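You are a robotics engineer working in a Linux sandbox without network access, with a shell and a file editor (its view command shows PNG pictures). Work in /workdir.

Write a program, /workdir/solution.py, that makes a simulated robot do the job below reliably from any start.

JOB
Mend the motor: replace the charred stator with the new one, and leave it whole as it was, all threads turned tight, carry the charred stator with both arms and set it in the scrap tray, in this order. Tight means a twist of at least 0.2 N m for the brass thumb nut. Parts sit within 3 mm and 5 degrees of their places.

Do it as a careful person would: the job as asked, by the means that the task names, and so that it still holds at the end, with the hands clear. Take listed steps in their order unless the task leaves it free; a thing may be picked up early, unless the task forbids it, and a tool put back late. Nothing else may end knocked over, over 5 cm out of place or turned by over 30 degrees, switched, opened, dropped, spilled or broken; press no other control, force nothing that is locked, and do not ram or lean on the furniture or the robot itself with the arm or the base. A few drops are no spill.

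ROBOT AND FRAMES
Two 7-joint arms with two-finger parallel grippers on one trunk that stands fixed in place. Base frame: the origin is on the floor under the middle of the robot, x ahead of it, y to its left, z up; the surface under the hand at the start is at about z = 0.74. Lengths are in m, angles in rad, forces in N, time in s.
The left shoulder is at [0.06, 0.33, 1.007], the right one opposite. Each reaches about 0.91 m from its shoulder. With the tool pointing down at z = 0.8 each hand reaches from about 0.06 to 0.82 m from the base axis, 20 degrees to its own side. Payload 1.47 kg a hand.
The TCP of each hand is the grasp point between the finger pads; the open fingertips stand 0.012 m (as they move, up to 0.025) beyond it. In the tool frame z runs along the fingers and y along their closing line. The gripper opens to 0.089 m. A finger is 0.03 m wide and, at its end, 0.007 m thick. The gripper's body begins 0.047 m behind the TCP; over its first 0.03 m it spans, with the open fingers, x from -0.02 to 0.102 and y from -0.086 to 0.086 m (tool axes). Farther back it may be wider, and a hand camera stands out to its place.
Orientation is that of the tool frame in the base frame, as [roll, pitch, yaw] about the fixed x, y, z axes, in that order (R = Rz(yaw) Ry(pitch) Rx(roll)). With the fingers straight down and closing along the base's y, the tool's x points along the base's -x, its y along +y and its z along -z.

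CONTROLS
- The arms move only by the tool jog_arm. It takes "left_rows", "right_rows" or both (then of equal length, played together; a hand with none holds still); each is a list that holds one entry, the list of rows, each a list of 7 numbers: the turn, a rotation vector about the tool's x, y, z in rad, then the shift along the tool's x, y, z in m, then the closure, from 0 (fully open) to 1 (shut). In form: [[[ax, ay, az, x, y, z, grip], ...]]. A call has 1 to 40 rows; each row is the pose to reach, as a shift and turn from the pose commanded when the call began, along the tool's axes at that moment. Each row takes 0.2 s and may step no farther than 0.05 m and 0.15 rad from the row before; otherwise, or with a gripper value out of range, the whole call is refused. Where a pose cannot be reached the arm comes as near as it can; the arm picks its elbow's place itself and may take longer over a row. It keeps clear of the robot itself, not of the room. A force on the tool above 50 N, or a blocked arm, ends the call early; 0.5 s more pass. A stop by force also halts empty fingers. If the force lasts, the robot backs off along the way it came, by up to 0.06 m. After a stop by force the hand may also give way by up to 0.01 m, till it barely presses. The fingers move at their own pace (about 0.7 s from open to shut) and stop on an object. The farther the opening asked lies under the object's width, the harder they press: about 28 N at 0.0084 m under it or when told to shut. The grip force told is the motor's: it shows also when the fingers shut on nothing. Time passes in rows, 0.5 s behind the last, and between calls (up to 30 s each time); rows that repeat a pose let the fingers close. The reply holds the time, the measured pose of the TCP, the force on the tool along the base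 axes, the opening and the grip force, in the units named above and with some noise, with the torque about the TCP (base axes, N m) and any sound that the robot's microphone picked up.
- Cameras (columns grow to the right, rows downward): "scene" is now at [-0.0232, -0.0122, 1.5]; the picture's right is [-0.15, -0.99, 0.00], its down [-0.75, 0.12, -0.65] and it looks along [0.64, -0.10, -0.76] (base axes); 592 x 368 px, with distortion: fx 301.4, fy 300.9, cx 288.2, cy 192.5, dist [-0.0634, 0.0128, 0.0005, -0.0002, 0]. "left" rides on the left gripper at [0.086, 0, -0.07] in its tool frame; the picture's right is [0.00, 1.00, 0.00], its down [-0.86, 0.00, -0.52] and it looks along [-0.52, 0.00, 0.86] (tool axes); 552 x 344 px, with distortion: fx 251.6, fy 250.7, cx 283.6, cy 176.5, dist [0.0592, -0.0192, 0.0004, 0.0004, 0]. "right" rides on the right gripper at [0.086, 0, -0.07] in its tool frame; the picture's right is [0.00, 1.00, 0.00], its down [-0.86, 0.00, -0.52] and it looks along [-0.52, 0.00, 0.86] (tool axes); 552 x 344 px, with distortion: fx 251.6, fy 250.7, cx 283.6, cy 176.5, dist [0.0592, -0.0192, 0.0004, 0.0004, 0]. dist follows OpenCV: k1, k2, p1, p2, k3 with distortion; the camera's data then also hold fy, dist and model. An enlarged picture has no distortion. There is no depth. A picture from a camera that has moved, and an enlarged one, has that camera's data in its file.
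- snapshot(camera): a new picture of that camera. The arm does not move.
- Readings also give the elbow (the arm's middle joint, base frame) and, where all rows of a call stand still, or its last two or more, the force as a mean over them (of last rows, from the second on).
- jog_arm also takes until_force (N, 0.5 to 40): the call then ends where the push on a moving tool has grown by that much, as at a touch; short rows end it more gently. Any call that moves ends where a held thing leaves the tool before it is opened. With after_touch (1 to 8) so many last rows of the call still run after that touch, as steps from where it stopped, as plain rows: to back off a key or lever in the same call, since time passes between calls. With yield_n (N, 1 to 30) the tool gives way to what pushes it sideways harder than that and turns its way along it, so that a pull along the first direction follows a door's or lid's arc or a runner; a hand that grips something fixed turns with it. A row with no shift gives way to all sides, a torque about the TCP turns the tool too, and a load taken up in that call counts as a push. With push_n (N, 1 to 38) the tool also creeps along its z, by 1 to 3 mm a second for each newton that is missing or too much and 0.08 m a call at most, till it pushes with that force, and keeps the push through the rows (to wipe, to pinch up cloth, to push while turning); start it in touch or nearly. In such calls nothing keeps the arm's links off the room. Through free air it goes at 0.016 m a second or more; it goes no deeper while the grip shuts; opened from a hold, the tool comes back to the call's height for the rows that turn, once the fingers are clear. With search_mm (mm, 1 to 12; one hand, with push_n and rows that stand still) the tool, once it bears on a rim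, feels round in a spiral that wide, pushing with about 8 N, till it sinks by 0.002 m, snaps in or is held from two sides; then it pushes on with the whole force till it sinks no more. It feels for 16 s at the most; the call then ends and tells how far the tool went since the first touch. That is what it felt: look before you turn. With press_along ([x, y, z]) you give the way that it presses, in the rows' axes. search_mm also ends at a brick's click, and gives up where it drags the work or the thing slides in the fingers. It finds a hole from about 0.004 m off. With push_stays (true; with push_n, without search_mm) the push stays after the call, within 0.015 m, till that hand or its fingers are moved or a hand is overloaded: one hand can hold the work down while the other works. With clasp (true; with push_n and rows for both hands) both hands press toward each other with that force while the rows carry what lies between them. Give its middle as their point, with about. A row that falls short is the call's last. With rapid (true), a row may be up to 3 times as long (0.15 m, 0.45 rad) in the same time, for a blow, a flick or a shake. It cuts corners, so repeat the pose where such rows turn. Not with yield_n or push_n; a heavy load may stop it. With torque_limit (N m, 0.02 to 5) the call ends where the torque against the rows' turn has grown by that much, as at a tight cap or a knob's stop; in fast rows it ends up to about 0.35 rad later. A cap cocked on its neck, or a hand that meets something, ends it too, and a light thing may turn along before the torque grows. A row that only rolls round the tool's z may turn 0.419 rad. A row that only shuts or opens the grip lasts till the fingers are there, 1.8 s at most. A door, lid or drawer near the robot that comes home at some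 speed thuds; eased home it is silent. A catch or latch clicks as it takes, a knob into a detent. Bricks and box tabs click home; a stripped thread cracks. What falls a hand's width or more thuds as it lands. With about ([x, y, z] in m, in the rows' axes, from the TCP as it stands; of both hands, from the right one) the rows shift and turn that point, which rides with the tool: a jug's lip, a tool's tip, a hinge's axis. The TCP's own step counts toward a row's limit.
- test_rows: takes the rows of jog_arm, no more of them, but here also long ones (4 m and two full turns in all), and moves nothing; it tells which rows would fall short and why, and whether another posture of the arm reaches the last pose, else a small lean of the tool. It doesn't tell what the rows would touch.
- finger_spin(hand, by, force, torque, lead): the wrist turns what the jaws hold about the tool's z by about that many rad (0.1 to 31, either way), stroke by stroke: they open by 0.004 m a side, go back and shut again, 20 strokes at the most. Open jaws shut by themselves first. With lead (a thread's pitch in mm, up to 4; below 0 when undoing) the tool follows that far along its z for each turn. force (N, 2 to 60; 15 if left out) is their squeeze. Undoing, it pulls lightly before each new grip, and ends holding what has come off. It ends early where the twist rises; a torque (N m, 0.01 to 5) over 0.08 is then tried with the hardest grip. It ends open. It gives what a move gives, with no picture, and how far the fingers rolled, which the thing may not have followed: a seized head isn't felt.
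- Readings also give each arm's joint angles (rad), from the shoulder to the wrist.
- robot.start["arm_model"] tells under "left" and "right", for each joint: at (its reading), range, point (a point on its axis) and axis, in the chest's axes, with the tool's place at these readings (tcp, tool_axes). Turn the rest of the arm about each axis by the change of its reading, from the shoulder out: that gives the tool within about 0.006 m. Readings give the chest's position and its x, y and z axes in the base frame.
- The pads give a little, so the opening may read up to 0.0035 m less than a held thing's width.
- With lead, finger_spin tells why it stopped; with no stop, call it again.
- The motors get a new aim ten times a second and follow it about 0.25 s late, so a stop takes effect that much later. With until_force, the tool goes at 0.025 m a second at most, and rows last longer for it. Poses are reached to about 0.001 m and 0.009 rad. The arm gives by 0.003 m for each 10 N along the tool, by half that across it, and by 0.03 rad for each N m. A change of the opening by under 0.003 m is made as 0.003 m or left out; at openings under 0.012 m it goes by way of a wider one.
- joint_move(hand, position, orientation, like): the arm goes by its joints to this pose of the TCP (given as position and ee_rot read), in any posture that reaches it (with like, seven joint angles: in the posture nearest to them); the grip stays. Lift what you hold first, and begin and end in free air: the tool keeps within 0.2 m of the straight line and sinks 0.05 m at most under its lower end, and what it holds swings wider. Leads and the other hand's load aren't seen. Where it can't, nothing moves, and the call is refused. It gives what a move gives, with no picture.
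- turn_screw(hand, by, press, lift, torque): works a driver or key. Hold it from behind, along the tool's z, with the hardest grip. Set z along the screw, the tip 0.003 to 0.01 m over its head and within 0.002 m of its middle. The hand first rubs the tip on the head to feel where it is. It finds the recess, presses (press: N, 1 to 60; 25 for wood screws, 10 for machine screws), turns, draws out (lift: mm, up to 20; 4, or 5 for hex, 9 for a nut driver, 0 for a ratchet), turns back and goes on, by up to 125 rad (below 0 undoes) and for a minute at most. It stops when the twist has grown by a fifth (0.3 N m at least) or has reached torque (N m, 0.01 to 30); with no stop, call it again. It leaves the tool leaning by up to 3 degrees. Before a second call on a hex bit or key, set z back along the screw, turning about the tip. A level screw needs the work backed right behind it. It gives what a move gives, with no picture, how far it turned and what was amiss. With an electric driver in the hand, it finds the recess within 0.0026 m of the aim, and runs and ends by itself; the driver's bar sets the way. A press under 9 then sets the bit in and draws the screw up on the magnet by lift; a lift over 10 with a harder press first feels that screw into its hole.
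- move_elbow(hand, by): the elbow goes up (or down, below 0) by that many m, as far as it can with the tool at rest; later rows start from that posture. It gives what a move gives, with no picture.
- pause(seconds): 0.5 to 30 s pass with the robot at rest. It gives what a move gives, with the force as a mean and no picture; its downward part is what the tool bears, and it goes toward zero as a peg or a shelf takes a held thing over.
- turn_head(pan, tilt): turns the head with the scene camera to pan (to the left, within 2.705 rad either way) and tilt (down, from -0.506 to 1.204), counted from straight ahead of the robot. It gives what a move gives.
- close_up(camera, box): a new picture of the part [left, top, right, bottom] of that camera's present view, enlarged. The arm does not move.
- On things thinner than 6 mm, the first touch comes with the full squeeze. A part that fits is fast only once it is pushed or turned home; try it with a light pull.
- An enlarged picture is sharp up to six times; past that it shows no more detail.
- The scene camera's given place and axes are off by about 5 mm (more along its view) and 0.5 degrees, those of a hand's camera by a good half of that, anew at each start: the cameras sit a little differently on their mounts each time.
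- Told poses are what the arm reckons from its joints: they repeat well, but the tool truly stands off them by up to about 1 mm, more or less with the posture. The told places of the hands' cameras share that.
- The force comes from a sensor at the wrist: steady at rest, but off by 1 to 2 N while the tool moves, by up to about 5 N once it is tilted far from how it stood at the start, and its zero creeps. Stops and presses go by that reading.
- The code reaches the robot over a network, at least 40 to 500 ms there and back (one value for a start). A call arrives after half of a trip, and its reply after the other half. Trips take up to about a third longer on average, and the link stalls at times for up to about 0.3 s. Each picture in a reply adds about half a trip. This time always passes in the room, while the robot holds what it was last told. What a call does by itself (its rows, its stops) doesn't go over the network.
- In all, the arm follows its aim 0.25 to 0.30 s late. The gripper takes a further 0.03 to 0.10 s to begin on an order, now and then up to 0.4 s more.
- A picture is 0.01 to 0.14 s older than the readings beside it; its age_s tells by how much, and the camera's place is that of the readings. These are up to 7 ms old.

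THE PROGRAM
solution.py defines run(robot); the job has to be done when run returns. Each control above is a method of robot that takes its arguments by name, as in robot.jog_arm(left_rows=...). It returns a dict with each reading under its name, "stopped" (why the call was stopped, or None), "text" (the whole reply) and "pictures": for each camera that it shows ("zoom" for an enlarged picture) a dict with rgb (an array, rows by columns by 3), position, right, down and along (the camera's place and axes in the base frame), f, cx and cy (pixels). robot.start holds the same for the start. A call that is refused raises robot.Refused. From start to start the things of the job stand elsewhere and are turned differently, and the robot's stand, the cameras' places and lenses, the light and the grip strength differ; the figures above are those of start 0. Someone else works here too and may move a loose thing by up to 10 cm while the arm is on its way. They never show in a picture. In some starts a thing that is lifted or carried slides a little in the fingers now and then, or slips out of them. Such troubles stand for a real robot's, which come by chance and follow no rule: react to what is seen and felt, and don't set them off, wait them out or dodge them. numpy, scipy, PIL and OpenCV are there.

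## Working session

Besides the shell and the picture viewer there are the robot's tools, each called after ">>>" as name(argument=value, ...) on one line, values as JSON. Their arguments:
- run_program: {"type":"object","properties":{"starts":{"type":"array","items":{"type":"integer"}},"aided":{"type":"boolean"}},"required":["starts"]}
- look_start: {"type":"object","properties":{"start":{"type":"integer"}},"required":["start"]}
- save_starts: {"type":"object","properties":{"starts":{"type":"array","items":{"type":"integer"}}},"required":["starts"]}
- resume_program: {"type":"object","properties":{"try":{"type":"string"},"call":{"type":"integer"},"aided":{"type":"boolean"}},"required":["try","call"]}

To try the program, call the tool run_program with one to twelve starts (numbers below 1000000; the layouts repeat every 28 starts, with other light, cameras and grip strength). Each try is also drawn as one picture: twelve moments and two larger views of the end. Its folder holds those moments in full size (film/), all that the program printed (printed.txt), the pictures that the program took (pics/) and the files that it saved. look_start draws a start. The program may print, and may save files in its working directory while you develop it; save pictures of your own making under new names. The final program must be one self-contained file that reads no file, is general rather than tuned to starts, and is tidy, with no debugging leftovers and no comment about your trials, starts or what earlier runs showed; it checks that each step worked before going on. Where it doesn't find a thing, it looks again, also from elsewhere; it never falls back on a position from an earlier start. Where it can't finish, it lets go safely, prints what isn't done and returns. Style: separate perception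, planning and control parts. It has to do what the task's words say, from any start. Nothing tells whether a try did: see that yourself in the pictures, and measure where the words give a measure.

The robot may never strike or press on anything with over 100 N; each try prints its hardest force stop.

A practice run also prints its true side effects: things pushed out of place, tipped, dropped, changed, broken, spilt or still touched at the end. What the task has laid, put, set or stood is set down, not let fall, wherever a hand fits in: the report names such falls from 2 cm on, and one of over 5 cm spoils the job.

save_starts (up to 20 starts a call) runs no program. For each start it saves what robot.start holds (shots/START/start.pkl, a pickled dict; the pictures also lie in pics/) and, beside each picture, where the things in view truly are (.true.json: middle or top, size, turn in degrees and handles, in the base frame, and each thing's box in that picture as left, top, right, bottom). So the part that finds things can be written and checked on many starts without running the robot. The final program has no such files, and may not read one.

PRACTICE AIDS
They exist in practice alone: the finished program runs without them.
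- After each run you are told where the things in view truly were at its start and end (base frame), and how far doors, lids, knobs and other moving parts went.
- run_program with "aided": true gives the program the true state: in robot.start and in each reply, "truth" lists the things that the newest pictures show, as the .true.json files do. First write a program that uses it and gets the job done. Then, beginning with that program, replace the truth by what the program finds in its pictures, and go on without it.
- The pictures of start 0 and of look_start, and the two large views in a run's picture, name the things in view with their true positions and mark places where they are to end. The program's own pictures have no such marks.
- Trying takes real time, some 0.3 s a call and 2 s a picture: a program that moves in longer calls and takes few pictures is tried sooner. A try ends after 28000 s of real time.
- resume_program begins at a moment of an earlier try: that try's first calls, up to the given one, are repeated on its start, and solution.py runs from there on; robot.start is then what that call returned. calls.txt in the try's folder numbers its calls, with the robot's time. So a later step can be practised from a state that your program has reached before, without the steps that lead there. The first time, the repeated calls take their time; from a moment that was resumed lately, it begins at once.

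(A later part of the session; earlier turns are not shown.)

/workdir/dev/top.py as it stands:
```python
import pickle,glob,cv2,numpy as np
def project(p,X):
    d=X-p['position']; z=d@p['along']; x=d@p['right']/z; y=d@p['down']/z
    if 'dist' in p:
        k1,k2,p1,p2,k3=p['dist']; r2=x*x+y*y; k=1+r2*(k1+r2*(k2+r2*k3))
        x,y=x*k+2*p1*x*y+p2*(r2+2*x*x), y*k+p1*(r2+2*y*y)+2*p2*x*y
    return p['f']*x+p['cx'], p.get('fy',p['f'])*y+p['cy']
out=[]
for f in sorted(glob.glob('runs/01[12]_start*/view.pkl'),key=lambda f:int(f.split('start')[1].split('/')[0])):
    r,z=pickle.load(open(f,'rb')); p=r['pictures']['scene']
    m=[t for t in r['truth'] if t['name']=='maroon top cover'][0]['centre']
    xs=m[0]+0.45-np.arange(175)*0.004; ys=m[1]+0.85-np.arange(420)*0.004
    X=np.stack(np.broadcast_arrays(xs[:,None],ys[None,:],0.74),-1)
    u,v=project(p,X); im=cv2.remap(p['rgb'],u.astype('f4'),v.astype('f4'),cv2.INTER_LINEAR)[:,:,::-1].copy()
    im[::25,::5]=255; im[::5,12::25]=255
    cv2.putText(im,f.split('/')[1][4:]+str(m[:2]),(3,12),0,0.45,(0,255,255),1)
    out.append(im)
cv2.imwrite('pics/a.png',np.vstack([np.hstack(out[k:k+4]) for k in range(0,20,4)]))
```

View /workdir/pics/a.png

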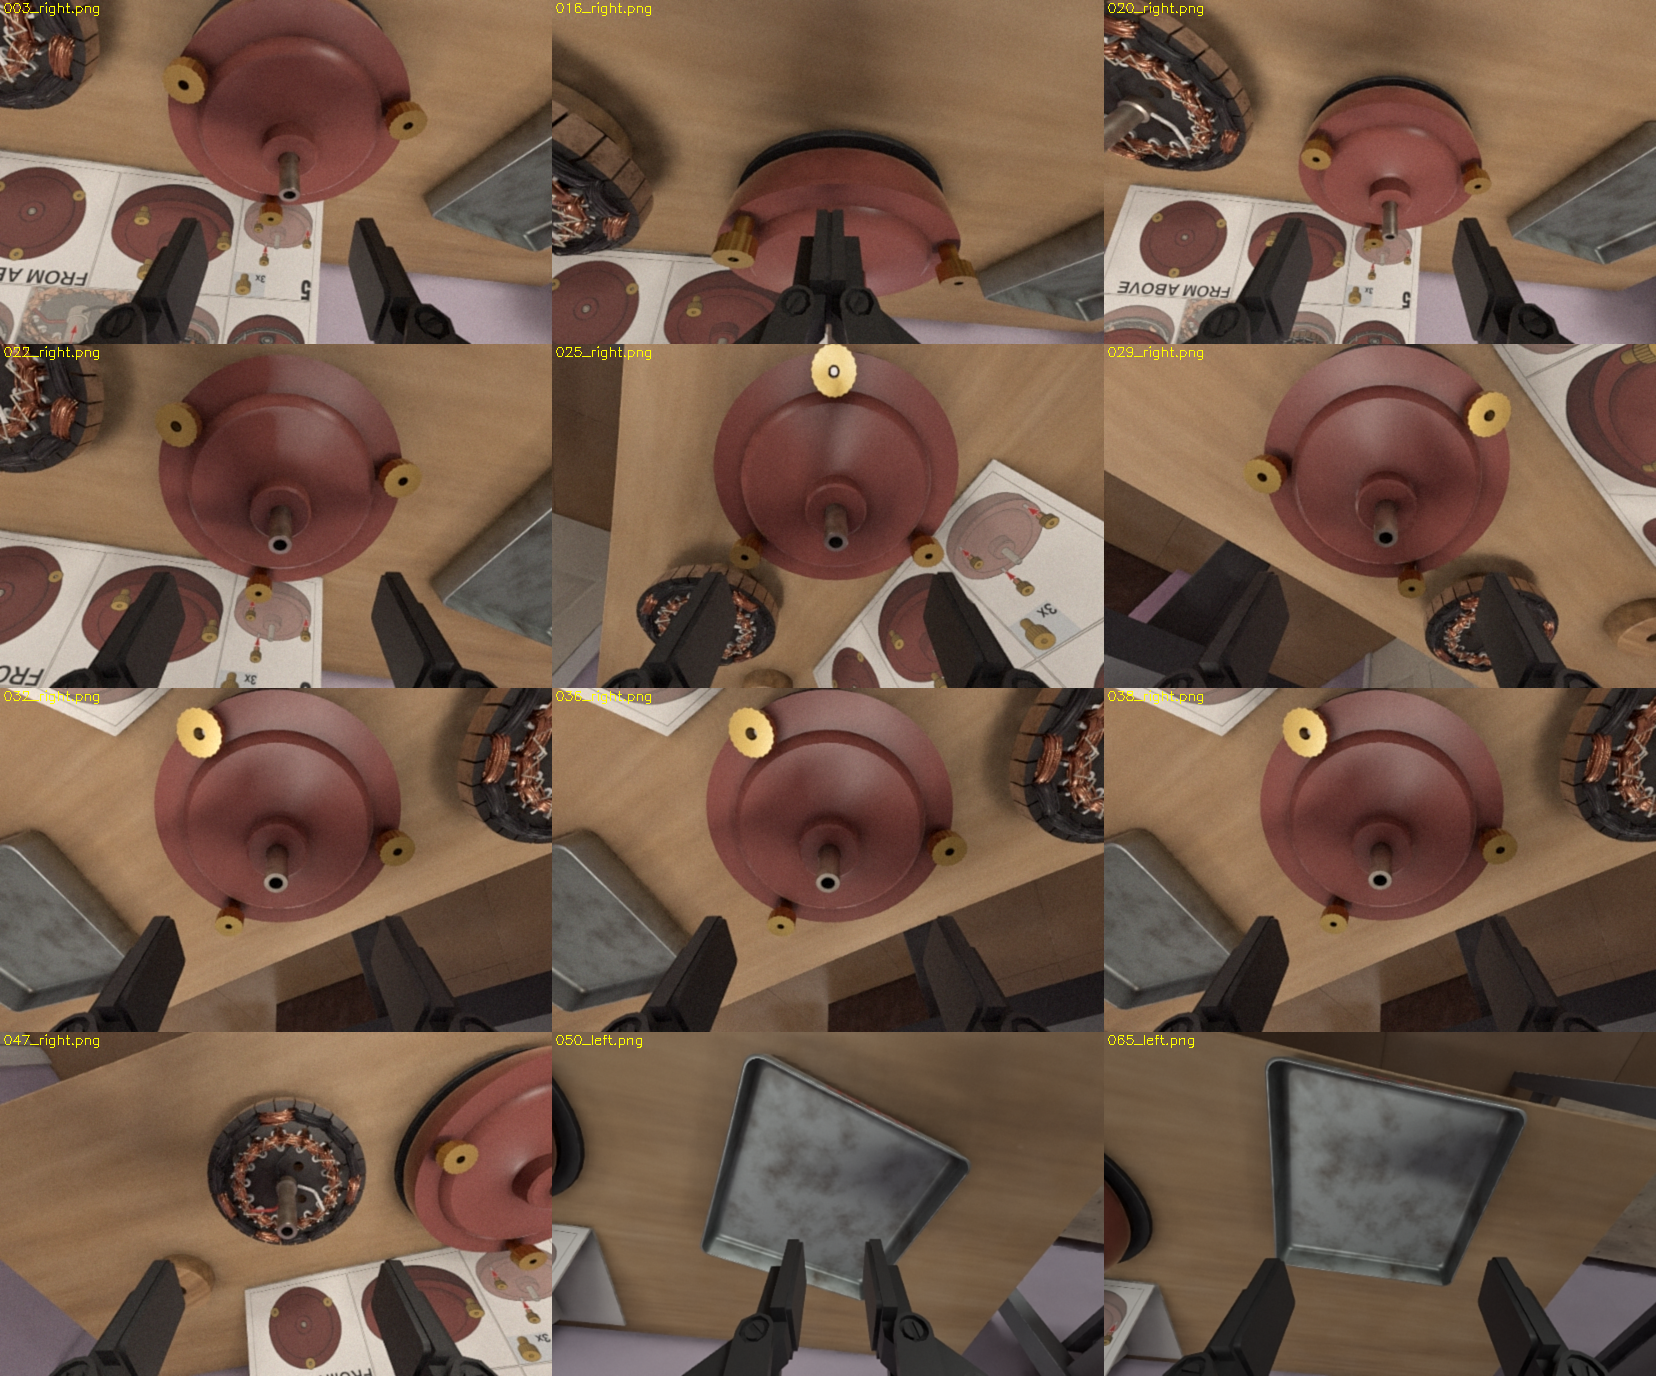

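View /workdir/pics/b.png

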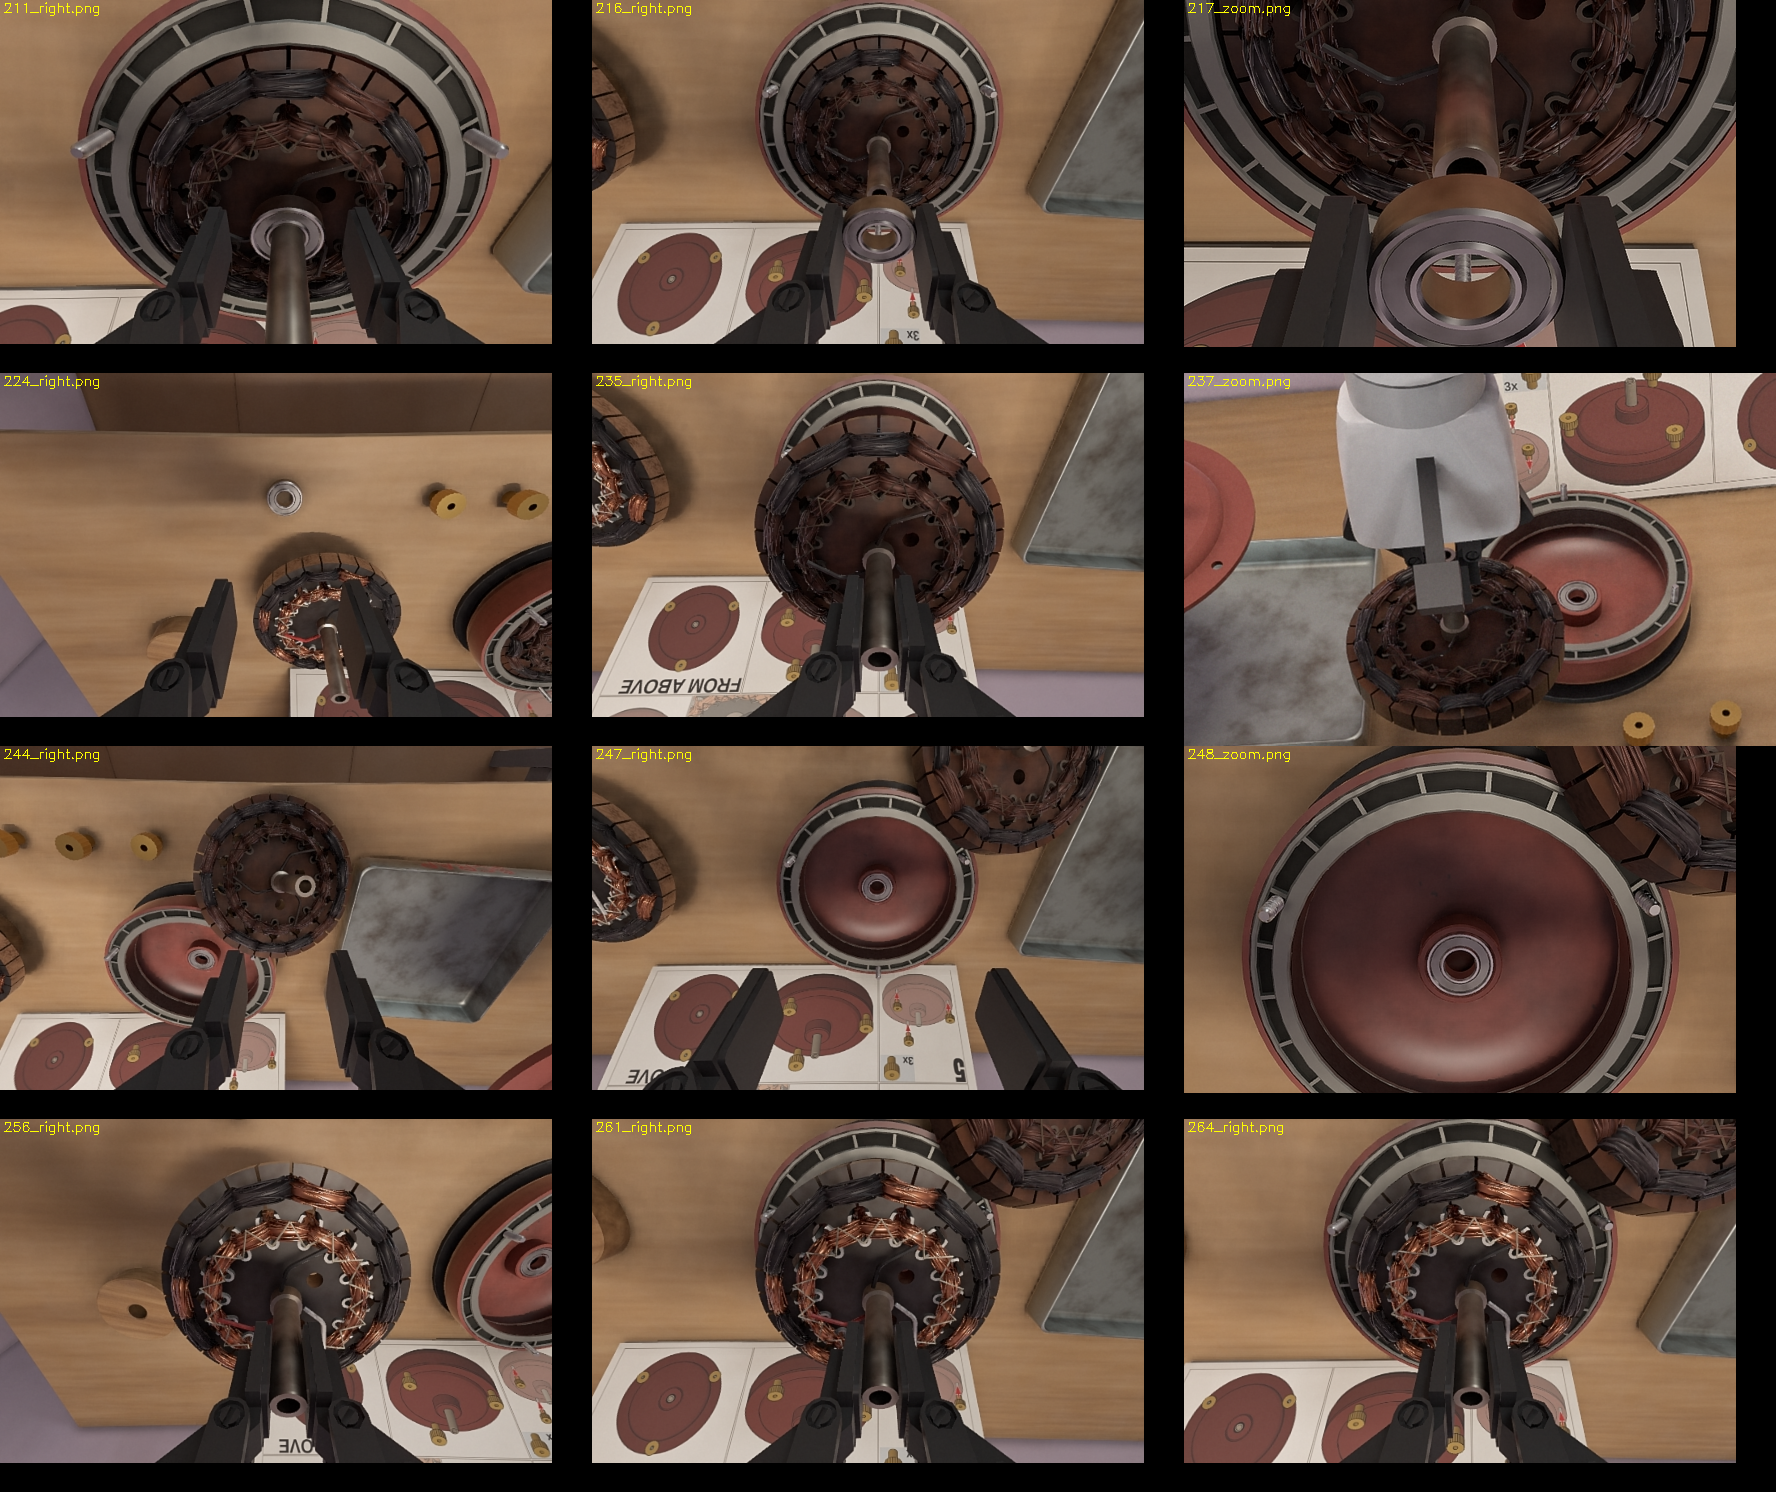

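```bash
cd /workdir && cut -c1-200 runs/008_start0/printed.txt | grep -v '^    T' | head -70; python3 - <<'E'
import pickle,numpy as np
d=pickle.load(open('shots/0/start.pkl','rb'))
print(d.keys())
import pprint; pprint.pprint(d['arm_model'],width=170,compact=True)
E
```

```text
r t 346.0 at [0.6051, -0.081, 0.8241] [-3.138, 0.0, -3.14] F [0.0, 0.2, -0.2] M [-0.02, 0.01, 0.0] w 0.0547 0.1 J7 -2.08  
r t 347.3 at [0.6057, -0.0799, 0.8257] [-3.138, 0.002, -3.142] F [0.2, 0.0, -0.5] M [0.01, 0.03, 0.0] w 0.0547 0.1 J7 -2.08  
r t 349.1 at [0.6056, -0.0798, 0.8256] [-3.138, 0.002, -3.142] F [0.1, 0.0, -0.3] M [0.03, 0.02, -0.01] w 0.0347 28.2 J7 -2.08  
r t 352.2 at [0.6054, -0.0795, 0.8454] [-3.138, 0.0, -3.142] F [0.1, -0.1, -0.9] M [0.02, 0.0, 0.0] w 0.0347 28.0 J7 -2.087  
r t 354.2 at [0.605, -0.0803, 0.9157] [-3.138, 0.0, -3.14] F [0.0, -0.1, -1.0] M [0.02, 0.0, 0.0] w 0.0347 28.0 J7 -2.122  
  mean [-0.04, -0.12, -2.71] [-0.05, -0.05, -1.0] [0.03, 0.01, -0.01] [0.02, 0.0, -0.01]
r t 359.7 at [0.4592, -0.3999, 0.9088] [3.138, 0.002, 3.134] F [0.2, 0.2, -1.0] M [-0.02, 0.03, 0.01] w 0.0347 27.8 J7 -2.436  
r t 361.5 at [0.4595, -0.3994, 0.772] [3.138, 0.002, -3.14] F [0.3, -0.1, -1.1] M [0.03, 0.06, -0.01] w 0.0347 28.0 J7 -2.409  
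r t 363.9 at [0.4597, -0.3995, 0.7666] [3.14, 0.002, -3.14] F [0.1, -0.2, -0.1] M [0.04, 0.01, 0.01] w 0.0347 27.8 J7 -2.409 stopped in row 8 (right hand): the force on the tool changed by as much as 
r t 365.2 at [0.4597, -0.3995, 0.7666] [3.14, 0.002, -3.14] F [0.0, -0.1, -0.4] M [0.04, 0.01, 0.01] w 0.05 0.1 J7 -2.409  
r t 367.5 at [0.4601, -0.3988, 0.9166] [3.138, -0.004, -3.138] F [-0.3, 0.2, -0.6] M [-0.01, -0.04, 0.0] w 0.05 0.0 J7 -2.449  
r t 371.1 at [0.605, -0.0806, 0.9191] [-3.14, 0.0, -3.14] F [0.0, 0.1, -0.6] M [0.0, 0.0, 0.01] w 0.04 0.1 J7 -2.129  
r t 372.7 at [0.6047, -0.0798, 0.8547] [-3.14, 0.0, -3.14] F [-0.1, 0.1, -0.4] M [0.01, -0.01, 0.01] w 0.04 0.0 J7 -2.098  
r t 374.1 at [0.6054, -0.0798, 0.8557] [-3.14, 0.0, -3.138] F [0.1, 0.1, -0.6] M [-0.01, 0.01, 0.0] w 0.04 0.1 J7 -2.101  
  mean [0.06, -0.41, -2.82] [0.05, 0.18, -0.49] [0.07, -0.01, -0.01] [-0.01, 0.03, 0.01]
r t 376.9 at [0.6054, -0.0799, 0.8556] [-3.14, 0.0, 3.138] F [-0.2, -0.2, -0.5] M [0.02, 0.02, -0.03] w 0.0148 27.4 J7 -2.096  
r t 381.7 at [0.6054, -0.08, 0.8847] [-3.138, -0.002, 3.138] F [0.2, 0.1, -17.5] M [-0.01, 0.02, 0.0] w 0.0148 27.6 J7 -2.108  
  mean [0.04, -0.43, -2.63] [0.03, 0.07, -17.53] [0.09, -0.01, -0.01] [-0.01, 0.0, 0.01]
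r t 385.0 at [0.6055, -0.0802, 0.9559] [-3.138, -0.002, 3.138] F [-0.2, 0.2, -17.3] M [-0.02, -0.01, 0.01] w 0.0148 27.9 J7 -2.152  
  mean [0.03, -0.4, -2.66] [-0.09, 0.13, -17.38] [0.08, 0.01, -0.01] [-0.03, -0.01, 0.01]
r t 389.1 at [0.4794, 0.0197, 0.9545] [-3.142, 0.002, -3.14] F [-0.1, -0.2, -17.0] M [0.04, -0.04, 0.01] w 0.0148 27.7 J7 -1.806  
r t 391.7 at [0.4754, 0.0297, 0.8769] [-3.136, 0.019, -3.131] F [-6.6, 8.3, 6.4] M [-0.79, -0.24, -0.02] w 0.016 27.4 J7 -1.754  
r t 393.8 at [0.4747, 0.0295, 0.8763] [-3.115, 0.019, -3.136] F [-0.9, -0.8, -6.6] M [-0.69, -0.12, -0.1] w 0.0148 27.9 J7 -1.749 stopped in row 6 (right hand): the force on the tool changed by as muc
r t 395.0 at [0.4742, 0.0298, 0.8757] [-3.112, 0.023, -3.131] F [-1.3, 1.3, -2.9] M [-0.74, -0.19, -0.05] w 0.0148 27.9 J7 -1.749  
  mean [-0.01, -0.09, -2.77] [-1.55, 1.62, -2.49] [0.03, 0.02, -0.01] [-0.72, -0.21, -0.04]
r t 399.8 at [0.4725, 0.0274, 0.8744] [-3.133, 0.019, -3.131] F [0.0, 0.2, -0.9] M [-0.03, 0.01, 0.01] w 0.0396 0.2 J7 -1.749  
r t 401.7 at [0.4749, 0.0285, 0.9489] [-3.136, 0.012, -3.131] F [0.1, 0.2, -0.7] M [-0.03, 0.02, 0.0] w 0.0396 0.2 J7 -1.801  
r t 404.3 at [0.5808, -0.0806, 0.9504] [-3.14, 0.002, 3.14] F [0.0, 0.1, -0.9] M [-0.01, 0.01, 0.0] w 0.0887 0.1 J7 -2.089  
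r t 408.7 at [0.5788, -0.3546, 0.9293] [3.138, 0.004, 3.141] F [0.0, -0.1, -0.2] M [0.02, 0.01, 0.0] w 0.04 0.1 J7 -2.464  
r t 410.2 at [0.5772, -0.3562, 0.8651] [-3.138, -0.004, 3.14] F [0.1, 0.0, -0.4] M [0.01, 0.03, 0.0] w 0.04 0.0 J7 -2.442  
r t 411.7 at [0.5782, -0.3564, 0.8638] [-3.138, -0.004, -3.142] F [0.0, 0.3, -0.9] M [-0.04, 0.02, 0.0] w 0.04 0.0 J7 -2.443  
r t 413.2 at [0.5781, -0.3566, 0.8637] [3.136, -0.002, 3.14] F [-0.3, 0.0, -0.6] M [0.02, -0.01, -0.07] w 0.0148 28.3 J7 -2.445  
r t 418.1 at [0.5778, -0.3569, 0.8938] [3.14, -0.002, -3.136] F [0.1, 0.0, -17.4] M [0.0, 0.0, -0.01] w 0.0148 27.5 J7 -2.461  
r t 419.8 at [0.5778, -0.3564, 0.9538] [3.14, -0.002, -3.136] F [0.4, -0.3, -17.5] M [0.07, 0.06, 0.0] w 0.0148 27.9 J7 -2.482  
  mean [0.05, -0.12, -3.17] [0.45, -0.31, -17.55] [0.02, -0.02, -0.01] [0.06, 0.06, 0.0]
r t 424.3 at [0.606, -0.0793, 0.95] [-3.138, -0.002, 3.14] F [-0.1, 0.3, -17.5] M [-0.01, 0.01, -0.01] w 0.0148 28.1 J7 -2.143  
r t 426.4 at [0.6049, -0.0803, 0.9137] [3.14, 0.002, 3.138] F [0.3, 0.0, -17.1] M [0.02, 0.04, 0.0] w 0.0148 28.5 J7 -2.117  
r t 427.7 at [0.6046, -0.0803, 0.916] [-3.141, 0.0, -3.138] F [0.1, -0.2, -17.1] M [0.04, 0.01, 0.01] w 0.0148 27.8 J7 -2.126  
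r t 433.3 at [0.6069, -0.0809, 0.8811] [-3.14, 0.007, 3.14] F [2.8, -0.5, -14.6] M [0.02, -0.08, 0.02] w 0.0148 28.2 J7 -2.105 stopped in row 21 (right hand): the force on the tool changed by as much 
  mean [0.19, -0.04, -2.77] [3.25, -0.62, -13.93] [0.01, 0.07, -0.01] [0.03, -0.05, 0.02]
dict_keys(['stopped', 'text', 't', 'left_position', 'left_ee_rot', 'left_force', 'left_moment', 'left_gripper_width', 'left_grip_force', 'left_joint angles', 'left_elbow', 'right_position', 'right_ee_rot', 'right_force', 'right_moment', 'right_gripper_width', 'right_grip_force', 'right_joint angles', 'right_elbow', 'chest position', 'chest axes', 'head pan, tilt', 'pictures', 'arm_model'])
{'left': {'at': [0.48241, -0.07784, 0.05096, 1.92981, 0.00436, 1.28962, -2.60979],
          'axis': [[0.0, 0.0, -1.0], [0.4639, 0.8859, 0.0], [0.0689, -0.0361, -0.997], [0.5083, 0.8612, 0.004], [-0.8279, 0.4874, 0.2776], [0.5073, 0.8618, -0.0002],
                   [0.0002, 0.0002, 1.0]],
          'point': [[0.06, 0.33, 0.0], [0.06, 0.33, 0.0], [0.0398, 0.3406, 0.2921], [0.0849, 0.3139, 0.2962], [0.3868, 0.1358, 0.2756], [0.3868, 0.1358, 0.2756],
                    [0.4523, 0.0973, 0.1786]],
          'range': [[-3.05433, 3.05433], [-2.02458, 2.05949], [-3.05433, 3.05433], [-0.05236, 3.15905], [-3.05433, 3.05433], [-1.65806, 3.10669], [-3.05433, 3.05433]],
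          'slides': [False, False, False, False, False, False, False],
          'tcp': [0.4523, 0.0972, 0.0288],
          'tool_axes': [[-1.0, 0.0002, 0.0002], [0.0002, 1.0, -0.0002], [-0.0002, -0.0002, -1.0]]},
 'right': {'at': [1.32942, -0.66811, -0.76219, 2.15897, -0.44331, 1.50744, -2.42531],
           'axis': [[0.0, 0.0, 1.0], [-0.971, 0.239, 0.0], [-0.1481, -0.6015, 0.785], [-0.5728, 0.6992, 0.4278], [0.7529, 0.6552, -0.0629], [-0.6565, 0.7543, -0.0004],
                    [0.0006, 0.0, -1.0]],
           'point': [[0.06, -0.33, 0.0], [0.06, -0.33, 0.0], [0.0166, -0.5062, 0.23], [0.0589, -0.486, 0.2535], [0.3419, -0.2837, 0.3019], [0.3419, -0.2837, 0.3019],
                     [0.3993, -0.2339, 0.2049]],
           'range': [[-3.05433, 3.05433], [-2.02458, 2.05949], [-3.05433, 3.05433], [-0.05236, 3.15905], [-3.05433, 3.05433], [-1.65806, 3.10669], [-3.05433, 3.05433]],
           'slides': [False, False, False, False, False, False, False],
           'tcp': [0.3994, -0.2339, 0.0551],
           'tool_axes': [[-1.0, 0.0002, -0.0006], [0.0002, 1.0, 0.0], [0.0006, 0.0, -1.0]]}}
```

```bash
cd /workdir && python3 - <<'E'
import pickle,numpy as np,json,glob
L={}
for s in range(28):
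    T=[]
    for f in glob.glob(f'shots/{s}/pics/*.true.json'): T+=json.load(open(f))['things']
    for f in glob.glob(f'runs/01[12]_start{s}/view.pkl'):
        r,z=pickle.load(open(f,'rb')); T+=r['truth']
    def g(n): 
        return sorted(set((t['centre'][0],t['centre'][1],t['yaw']) for t in T if t['name']==n))
    m=g('maroon top cover')[0]; n=g('new stator')[0]; t=g('scrap tray')[0]
    b=[x for x in g('round stator block') if abs(x[1]-n[1])>0.02]
    L[s]=dict(m=m,n=n,t=t,b=b)
    rel=lambda a:(round(a[0]-m[0],3),round(a[1]-m[1],3))
    print(s,m[:2],'new',rel(n),'tray',rel(t),t[2],'blk',[rel(x) for x in b], sorted(set(t['name'] for t in T)-{'maroon top cover','new stator','scrap tray','round stator block','scrap','brass thumb nut','charred stator','maroon motor housing'}))
pickle.dump(L,open('dev/layouts.pkl','wb'))
E
```

```text
0 (0.605, -0.08) new (-0.027, -0.276) tray (-0.015, 0.285) -94.0 blk [] []Traceback (most recent call last):
  File "<stdin>", line 10, in <module>
IndexError: list index out of range
```

```bash
cd /workdir && python3 - <<'E'
import pickle,numpy as np,json,glob
L={}
for s in range(28):
    T=[]
    for f in glob.glob(f'shots/{s}/pics/*.true.json'): T+=json.load(open(f))['things']
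    for f in glob.glob(f'runs/01[12]_start{s}/view.pkl'):
        r,z=pickle.load(open(f,'rb')); T+=r['truth']+z.get('truth',[])
    def g(n): 
        return sorted(set((t['centre'][0],t['centre'][1],t['yaw']) for t in T if t['name']==n))
    m=g('maroon top cover')[0]; n=g('new stator')[0]; t=(g('scrap tray') or [None])[0]
    b=[x for x in g('round stator block') if abs(x[1]-n[1])>0.02]
    L[s]=dict(m=m,n=n,t=t,b=b)
    rel=lambda a:a and (round(a[0]-m[0],3),round(a[1]-m[1],3),a[2])
    print(s,m[:2],'new',rel(n),'tray',rel(t),'blk',[rel(x) for x in b], sorted(set(t['name'] for t in T)-{'maroon top cover','new stator','scrap tray','round stator block','scrap','brass thumb nut','charred stator','maroon motor housing'}))
pickle.dump(L,open('dev/layouts.pkl','wb'))
E
python3 dev/top.py
```

```text
0 (0.605, -0.08) new (-0.027, -0.276, -82.0) tray (-0.015, 0.285, -94.0) blk [] []
1 (0.655, -0.03) new (-0.113, -0.238, -114.0) tray None blk [] []
2 (0.655, -0.13) new (-0.078, -0.218, -60.0) tray None blk [] []
3 (0.705, -0.13) new (0.013, -0.298, -92.0) tray (0.064, 0.285, -105.0) blk [] []
4 (0.655, -0.08) new (-0.012, -0.263, -117.0) tray (0.051, 0.414, -80.0) blk [] []
5 (0.655, -0.08) new (-0.099, -0.246, -100.0) tray (0.084, 0.372, -104.0) blk [] []
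6 (0.605, -0.13) new (-0.091, -0.21, -72.0) tray (0.035, 0.367, -71.0) blk [] []
7 (0.705, -0.03) new (-0.057, -0.217, -73.0) tray None blk [] []
8 (0.655, -0.03) new (-0.051, -0.217, -104.0) tray (0.025, 0.433, -91.0) blk [] []
9 (0.705, -0.13) new (-0.025, -0.25, -75.0) tray None blk [] []
10 (0.705, -0.18) new (0.002, -0.255, -106.0) tray None blk [] ['drying oven timer dial']
11 (0.655, -0.13) new (-0.045, -0.281, -61.0) tray (-0.027, 0.35, -101.0) blk [] []
12 (0.605, 0.02) new (-0.057, -0.246, -65.0) tray (0.006, 0.388, -117.0) blk [] []
13 (0.655, -0.13) new (-0.037, -0.254, -85.0) tray None blk [(-0.04, -0.43, -76.0)] []
14 (0.655, -0.03) new (-0.002, -0.209, -89.0) tray None blk [] []
15 (0.705, -0.18) new (-0.077, -0.289, -114.0) tray (0.005, 0.412, -58.0) blk [] ['drying oven timer dial']
16 (0.705, -0.08) new (-0.005, -0.213, -77.0) tray (-0.033, 0.314, -101.0) blk [] []
17 (0.705, -0.13) new (0.03, -0.22, -95.0) tray None blk [(-0.113, -0.435, -80.0)] []
18 (0.705, -0.08) new (-0.057, -0.259, -69.0) tray (0.035, 0.394, -68.0) blk [(-0.035, -0.441, -112.0)] []
19 (0.655, -0.08) new (-0.107, -0.236, -107.0) tray (-0.032, 0.315, -73.0) blk [(-0.017, -0.423, -87.0)] ['motor leaflet']
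20 (0.655, 0.02) new (-0.09, -0.274, -117.0) tray (0.076, 0.357, -94.0) blk [] []
21 (0.705, -0.08) new (-0.03, -0.206, -81.0) tray (0.013, 0.3, -105.0) blk [] []
22 (0.655, -0.03) new (-0.049, -0.233, -75.0) tray (-0.014, 0.354, -116.0) blk [] []
23 (0.705, -0.08) new (-0.101, -0.269, -79.0) tray None blk [] []
24 (0.705, -0.18) new (0.029, -0.233, -88.0) tray (0.025, 0.303, -91.0) blk [] ['drying oven timer dial']
25 (0.605, -0.03) new (0.001, -0.268, -113.0) tray (0.031, 0.322, -74.0) blk [] []
26 (0.655, -0.03) new (-0.012, -0.285, -119.0) tray (-0.005, 0.273, -102.0) blk [] []
27 (0.655, -0.13) new (0.022, -0.295, -83.0) tray (0.053, 0.351, -89.0) blk [(-0.002, -0.468, -70.0)] []
```

View /workdir/pics/a.png

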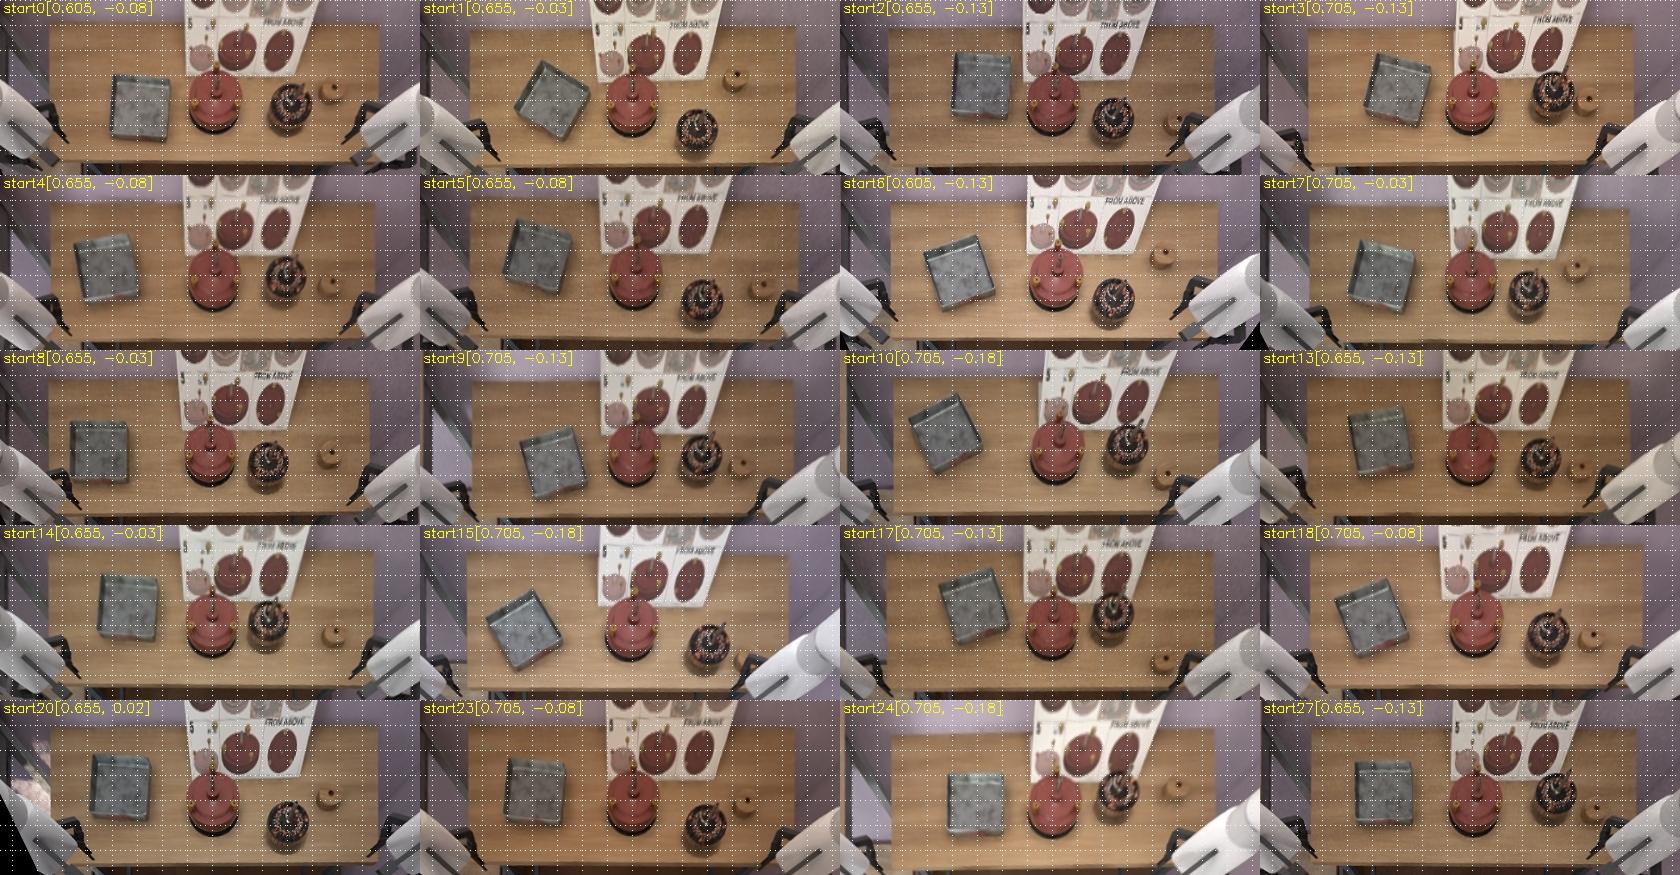

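```bash
cd /workdir && python3 - <<'E'
import pickle,numpy as np,json,glob
for s in (1,7):
  for f in glob.glob(f'runs/01[12]_start{s}/view.pkl'):
    r,z=pickle.load(open(f,'rb'))
    print(f,[(t['name'],t.get('centre',t.get('top')),t.get('yaw')) for t in r['truth']])
E
cat runs/011_start1/printed.txt | cut -c1-600; cat dev/c1.py
```

```text
runs/011_start1/view.pkl [('new stator', [0.542, -0.268, 0.814], -114.0), ('maroon top cover', [0.655, -0.03, 0.811], -90.0), ('brass thumb nut', [0.743, -0.03, 0.811], -90.0), ('brass thumb nut', [0.611, 0.046, 0.811], -90.0), ('brass thumb nut', [0.611, -0.106, 0.811], -90.0), ('charred stator', [0.655, -0.03, 0.805], -90.0), ('scrap', [0.684, 0.278, 0.744], -121.0), ('round stator block', [0.542, -0.268, 0.755], -114.0)]
runs/011_start7/view.pkl [('new stator', [0.648, -0.247, 0.814], -73.0), ('maroon top cover', [0.705, -0.03, 0.811], -90.0), ('brass thumb nut', [0.793, -0.03, 0.811], -90.0), ('brass thumb nut', [0.661, 0.046, 0.811], -90.0), ('brass thumb nut', [0.661, -0.106, 0.811], -90.0), ('charred stator', [0.705, -0.03, 0.805], -90.0), ('scrap', [0.734, 0.317, 0.744], -103.0)]
import pickle
def run(robot):
    g=Rig(robot)
    g.show=lambda h:0
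    g.move(left=([0.27,0.36,1.02],down(0.8),0),right=([0.27,-0.42,1.02],down(-0.9),0),hold=0)
    robot.turn_head(pan=-0.08,tilt=0.86)
    r=robot.snapshot(camera='scene')
    z=robot.close_up(camera='scene',box=[90,80,510,300])
    pickle.dump((r,z),open('view.pkl','wb'))
```

```bash
cd /workdir
cat > dev/feas.py <<'E'
import pickle,numpy as np,json,glob
L={}
for s in range(28):
    T=[]
    for f in glob.glob(f'shots/{s}/pics/*.true.json'): T+=json.load(open(f))['things']
    for f in glob.glob(f'runs/01[12]_start{s}/view.pkl'):
        r,z=pickle.load(open(f,'rb')); T+=r['truth']
    g=lambda n:[(*t.get('centre',t.get('top'))[:2],t['yaw']) for t in T if t['name']==n][0]
    L[s]=dict(m=g('maroon top cover'),n=g('new stator'),t=g('scrap'))
pickle.dump(L,open('dev/layouts.pkl','wb'))
def stretch(side,tip,heading,lean):
    z=np.array([np.cos(heading)*np.sin(lean),np.sin(heading)*np.sin(lean),-np.cos(lean)])
    d=np.asarray(tip)-z*(0.2468+0.025)-[0.06,0.33*side,1.007]
    a=d@z; b=np.linalg.norm(d-a[...,None]*z,axis=-1)
    return np.hypot(a,b-0.076)
def az(side,p): return np.arctan2(p[1]-0.33*side,p[0]-0.06)
def minlean(side,p):
    for l in np.arange(0,1.0,0.05):
        if stretch(side,p,az(side,p),l)<0.625: return round(l,2)
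def sweep(side,p,l):
    a=0
    while a<2.8 and max(stretch(side,p,az(side,p)+k*(a+0.05),l) for k in (1,-1))<0.628: a+=0.05
    return round(2*a,2)
def pair(pts):
    best=(9,)
    for up in (1,-1):
      for psi in np.radians(np.arange(60,121,5)):
        w=0
        for p in pts:
            for side in (1,-1):
                l=np.radians(45 if side==up else 30); d=0.02 if side==up else 0.057
                w=max(w,stretch(side,np.array(p)-[0,0,d],psi+(np.pi if side>0 else 0),l))
        best=min(best,(round(float(w),3),up,round(np.degrees(psi))))
    return best
def traydist(P,t):
    a=np.radians(t[2]); d=P-t[:2]; u=np.abs(d@np.array([[np.cos(a),-np.sin(a)],[np.sin(a),np.cos(a)]]))-0.11
    return np.linalg.norm(np.maximum(u,0),axis=-1)
if __name__=='__main__':
  for s,l in L.items():
    m=np.array(l['m'][:2]); t=np.array(l['t']); n=np.array(l['n'][:2])
    nuts=[np.r_[m+0.088*np.array([np.cos(a),np.sin(a)]),0.81] for a in np.radians([0,120,-120])]
    G=np.stack(np.meshgrid(m[0]+np.arange(-0.19,0.1,0.004),m[1]+np.arange(-0.2,0.3,0.004)),-1).reshape(-1,2)
    c=np.minimum.reduce([np.linalg.norm(G-m,axis=1)-0.176,np.linalg.norm(G-n,axis=1)-0.152,traydist(G,t)-0.076,(G[:,0]-m[0]+0.195)-0.02])
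    P=G[c.argmax()]
    print(s,m,'far',[sweep(-1,nuts[0],x) for x in (0,.3,.45,.6,.7)],'nl',[sweep(-1,nuts[1],x) for x in (0,.2)],'cover',minlean(1,np.r_[m,0.91]),'stat',minlean(-1,np.r_[m,0.915]),
      'P',np.round(P-m,3),round(c.max(),3),'c1',pair([np.r_[m,0.865],np.r_[m,0.945],np.r_[P,0.945]]),'c2',pair([np.r_[P,0.86],np.r_[t[:2],0.91],np.r_[t[:2],0.864]]))
E
python3 dev/feas.py
```

```text
0 [ 0.605 -0.08 ] far [5.7, 3.5, 3.3, 3.2, 3.1] nl [5.7, 5.7] cover 0.05 stat 0.0 P [-0.146 -0.14 ] 0.026 c1 (0.508, 1, 95) c2 (0.532, -1, 75)
1 [ 0.655 -0.03 ] far [0, 1.8, 2.2, 2.3, 2.4] nl [5.7, 4.3] cover 0.1 stat 0.0 P [ 0.098 -0.2  ] 0.047 c1 (0.678, 1, 110) c2 (0.713, 1, 90)
2 [ 0.655 -0.13 ] far [0, 2.7, 2.8, 2.8, 2.8] nl [5.7, 5.7] cover 0.3 stat 0.0 P [-0.138  0.296] 0.036 c1 (0.561, 1, 100) c2 (0.637, -1, 80)
3 [ 0.705 -0.13 ] far [0, 1.4, 1.9, 2.1, 2.2] nl [5.7, 4.5] cover 0.45 stat 0.05 P [-0.134 -0.172] 0.041 c1 (0.607, 1, 100) c2 (0.67, -1, 80)
4 [ 0.655 -0.08 ] far [0, 2.3, 2.5, 2.6, 2.6] nl [5.7, 5.7] cover 0.2 stat 0.0 P [-0.122  0.192] 0.05 c1 (0.553, 1, 95) c2 (0.686, -1, 60)
5 [ 0.655 -0.08 ] far [0, 2.3, 2.5, 2.6, 2.6] nl [5.7, 5.7] cover 0.2 stat 0.0 P [-0.126  0.188] 0.049 c1 (0.553, 1, 95) c2 (0.686, -1, 60)
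6 [ 0.605 -0.13 ] far [5.7, 3.9, 3.5, 3.4, 3.3] nl [5.7, 5.7] cover 0.15 stat 0.0 P [-0.134  0.172] 0.039 c1 (0.517, 1, 100) c2 (0.577, -1, 65)
7 [ 0.705 -0.03 ] far [0, 0, 1.2, 1.7, 1.8] nl [0, 2.7] cover 0.25 stat 0.15 P [-0.138  0.16 ] 0.034 c1 (0.6, 1, 90) c2 (0.695, -1, 60)
8 [ 0.655 -0.03 ] far [0, 1.8, 2.2, 2.3, 2.4] nl [5.7, 4.3] cover 0.1 stat 0.0 P [-0.122  0.196] 0.053 c1 (0.552, 1, 90) c2 (0.717, -1, 60)
9 [ 0.705 -0.13 ] far [0, 1.4, 1.9, 2.1, 2.2] nl [5.7, 4.5] cover 0.45 stat 0.05 P [-0.15  -0.128] 0.021 c1 (0.607, 1, 100) c2 (0.616, -1, 80)
10 [ 0.705 -0.18 ] far [0, 1.7, 2.1, 2.3, 2.3] nl [5.7, 5.7] cover 0.55 stat 0.0 P [-0.102  0.228] 0.073 c1 (0.617, 1, 105) c2 (0.714, -1, 70)
11 [ 0.655 -0.13 ] far [0, 2.7, 2.8, 2.8, 2.8] nl [5.7, 5.7] cover 0.3 stat 0.0 P [-0.142  0.152] 0.03 c1 (0.561, 1, 100) c2 (0.56, -1, 65)
12 [0.605 0.02 ] far [0, 2.4, 2.6, 2.6, 2.6] nl [5.7, 4.7] cover 0.0 stat 0.0 P [-0.126  0.188] 0.049 c1 (0.508, -1, 90) c2 (0.677, -1, 60)
13 [ 0.655 -0.13 ] far [0, 2.7, 2.8, 2.8, 2.8] nl [5.7, 5.7] cover 0.3 stat 0.0 P [-0.134  0.168] 0.039 c1 (0.561, 1, 100) c2 (0.632, -1, 70)
14 [ 0.655 -0.03 ] far [0, 1.8, 2.2, 2.3, 2.4] nl [5.7, 4.3] cover 0.1 stat 0.0 P [-0.138  0.164] 0.037 c1 (0.552, 1, 90) c2 (0.679, -1, 60)
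15 [ 0.705 -0.18 ] far [0, 1.7, 2.1, 2.3, 2.3] nl [5.7, 5.7] cover 0.55 stat 0.0 P [-0.126  0.184] 0.047 c1 (0.617, 1, 105) c2 (0.636, -1, 70)
16 [ 0.705 -0.08 ] far [0, 0.7, 1.6, 1.9, 2.0] nl [5.7, 3.6] cover 0.35 stat 0.1 P [-0.154 -0.124] 0.021 c1 (0.601, 1, 95) c2 (0.607, -1, 70)
17 [ 0.705 -0.13 ] far [0, 1.4, 1.9, 2.1, 2.2] nl [5.7, 4.5] cover 0.45 stat 0.05 P [-0.122  0.192] 0.051 c1 (0.607, 1, 100) c2 (0.702, -1, 80)
18 [ 0.705 -0.08 ] far [0, 0.7, 1.6, 1.9, 2.0] nl [5.7, 3.6] cover 0.35 stat 0.1 P [-0.13  0.18] 0.045 c1 (0.601, 1, 95) c2 (0.698, -1, 60)
19 [ 0.655 -0.08 ] far [0, 2.3, 2.5, 2.6, 2.6] nl [5.7, 5.7] cover 0.2 stat 0.0 P [ 0.098 -0.2  ] 0.047 c1 (0.695, 1, 115) c2 (0.692, 1, 115)
20 [0.655 0.02 ] far [0, 1.0, 1.8, 2.0, 2.1] nl [5.7, 3.1] cover 0.0 stat 0.1 P [ 0.098 -0.2  ] 0.047 c1 (0.664, 1, 105) c2 (0.75, -1, 75)
21 [ 0.705 -0.08 ] far [0, 0.7, 1.6, 1.9, 2.0] nl [5.7, 3.6] cover 0.35 stat 0.1 P [-0.15   0.128] 0.021 c1 (0.601, 1, 95) c2 (0.637, -1, 70)
22 [ 0.655 -0.03 ] far [0, 1.8, 2.2, 2.3, 2.4] nl [5.7, 4.3] cover 0.1 stat 0.0 P [-0.138  0.164] 0.037 c1 (0.552, 1, 90) c2 (0.633, -1, 60)
23 [ 0.705 -0.08 ] far [0, 0.7, 1.6, 1.9, 2.0] nl [5.7, 3.6] cover 0.35 stat 0.1 P [ 0.098 -0.2  ] 0.047 c1 (0.742, 1, 115) c2 (0.781, 1, 90)
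24 [ 0.705 -0.18 ] far [0, 1.7, 2.1, 2.3, 2.3] nl [5.7, 5.7] cover 0.55 stat 0.0 P [-0.142 -0.16 ] 0.033 c1 (0.617, 1, 105) c2 (0.651, 1, 80)
25 [ 0.605 -0.03 ] far [0, 3.0, 2.9, 2.9, 2.9] nl [5.7, 5.7] cover 0.0 stat 0.0 P [-0.142 -0.152] 0.032 c1 (0.505, 1, 90) c2 (0.606, -1, 60)
26 [ 0.655 -0.03 ] far [0, 1.8, 2.2, 2.3, 2.4] nl [5.7, 4.3] cover 0.1 stat 0.0 P [-0.142 -0.152] 0.032 c1 (0.552, 1, 90) c2 (0.589, -1, 65)
27 [ 0.655 -0.13 ] far [0, 2.7, 2.8, 2.8, 2.8] nl [5.7, 5.7] cover 0.3 stat 0.0 P [-0.13  -0.176] 0.041 c1 (0.564, 1, 100) c2 (0.637, -1, 75)
```

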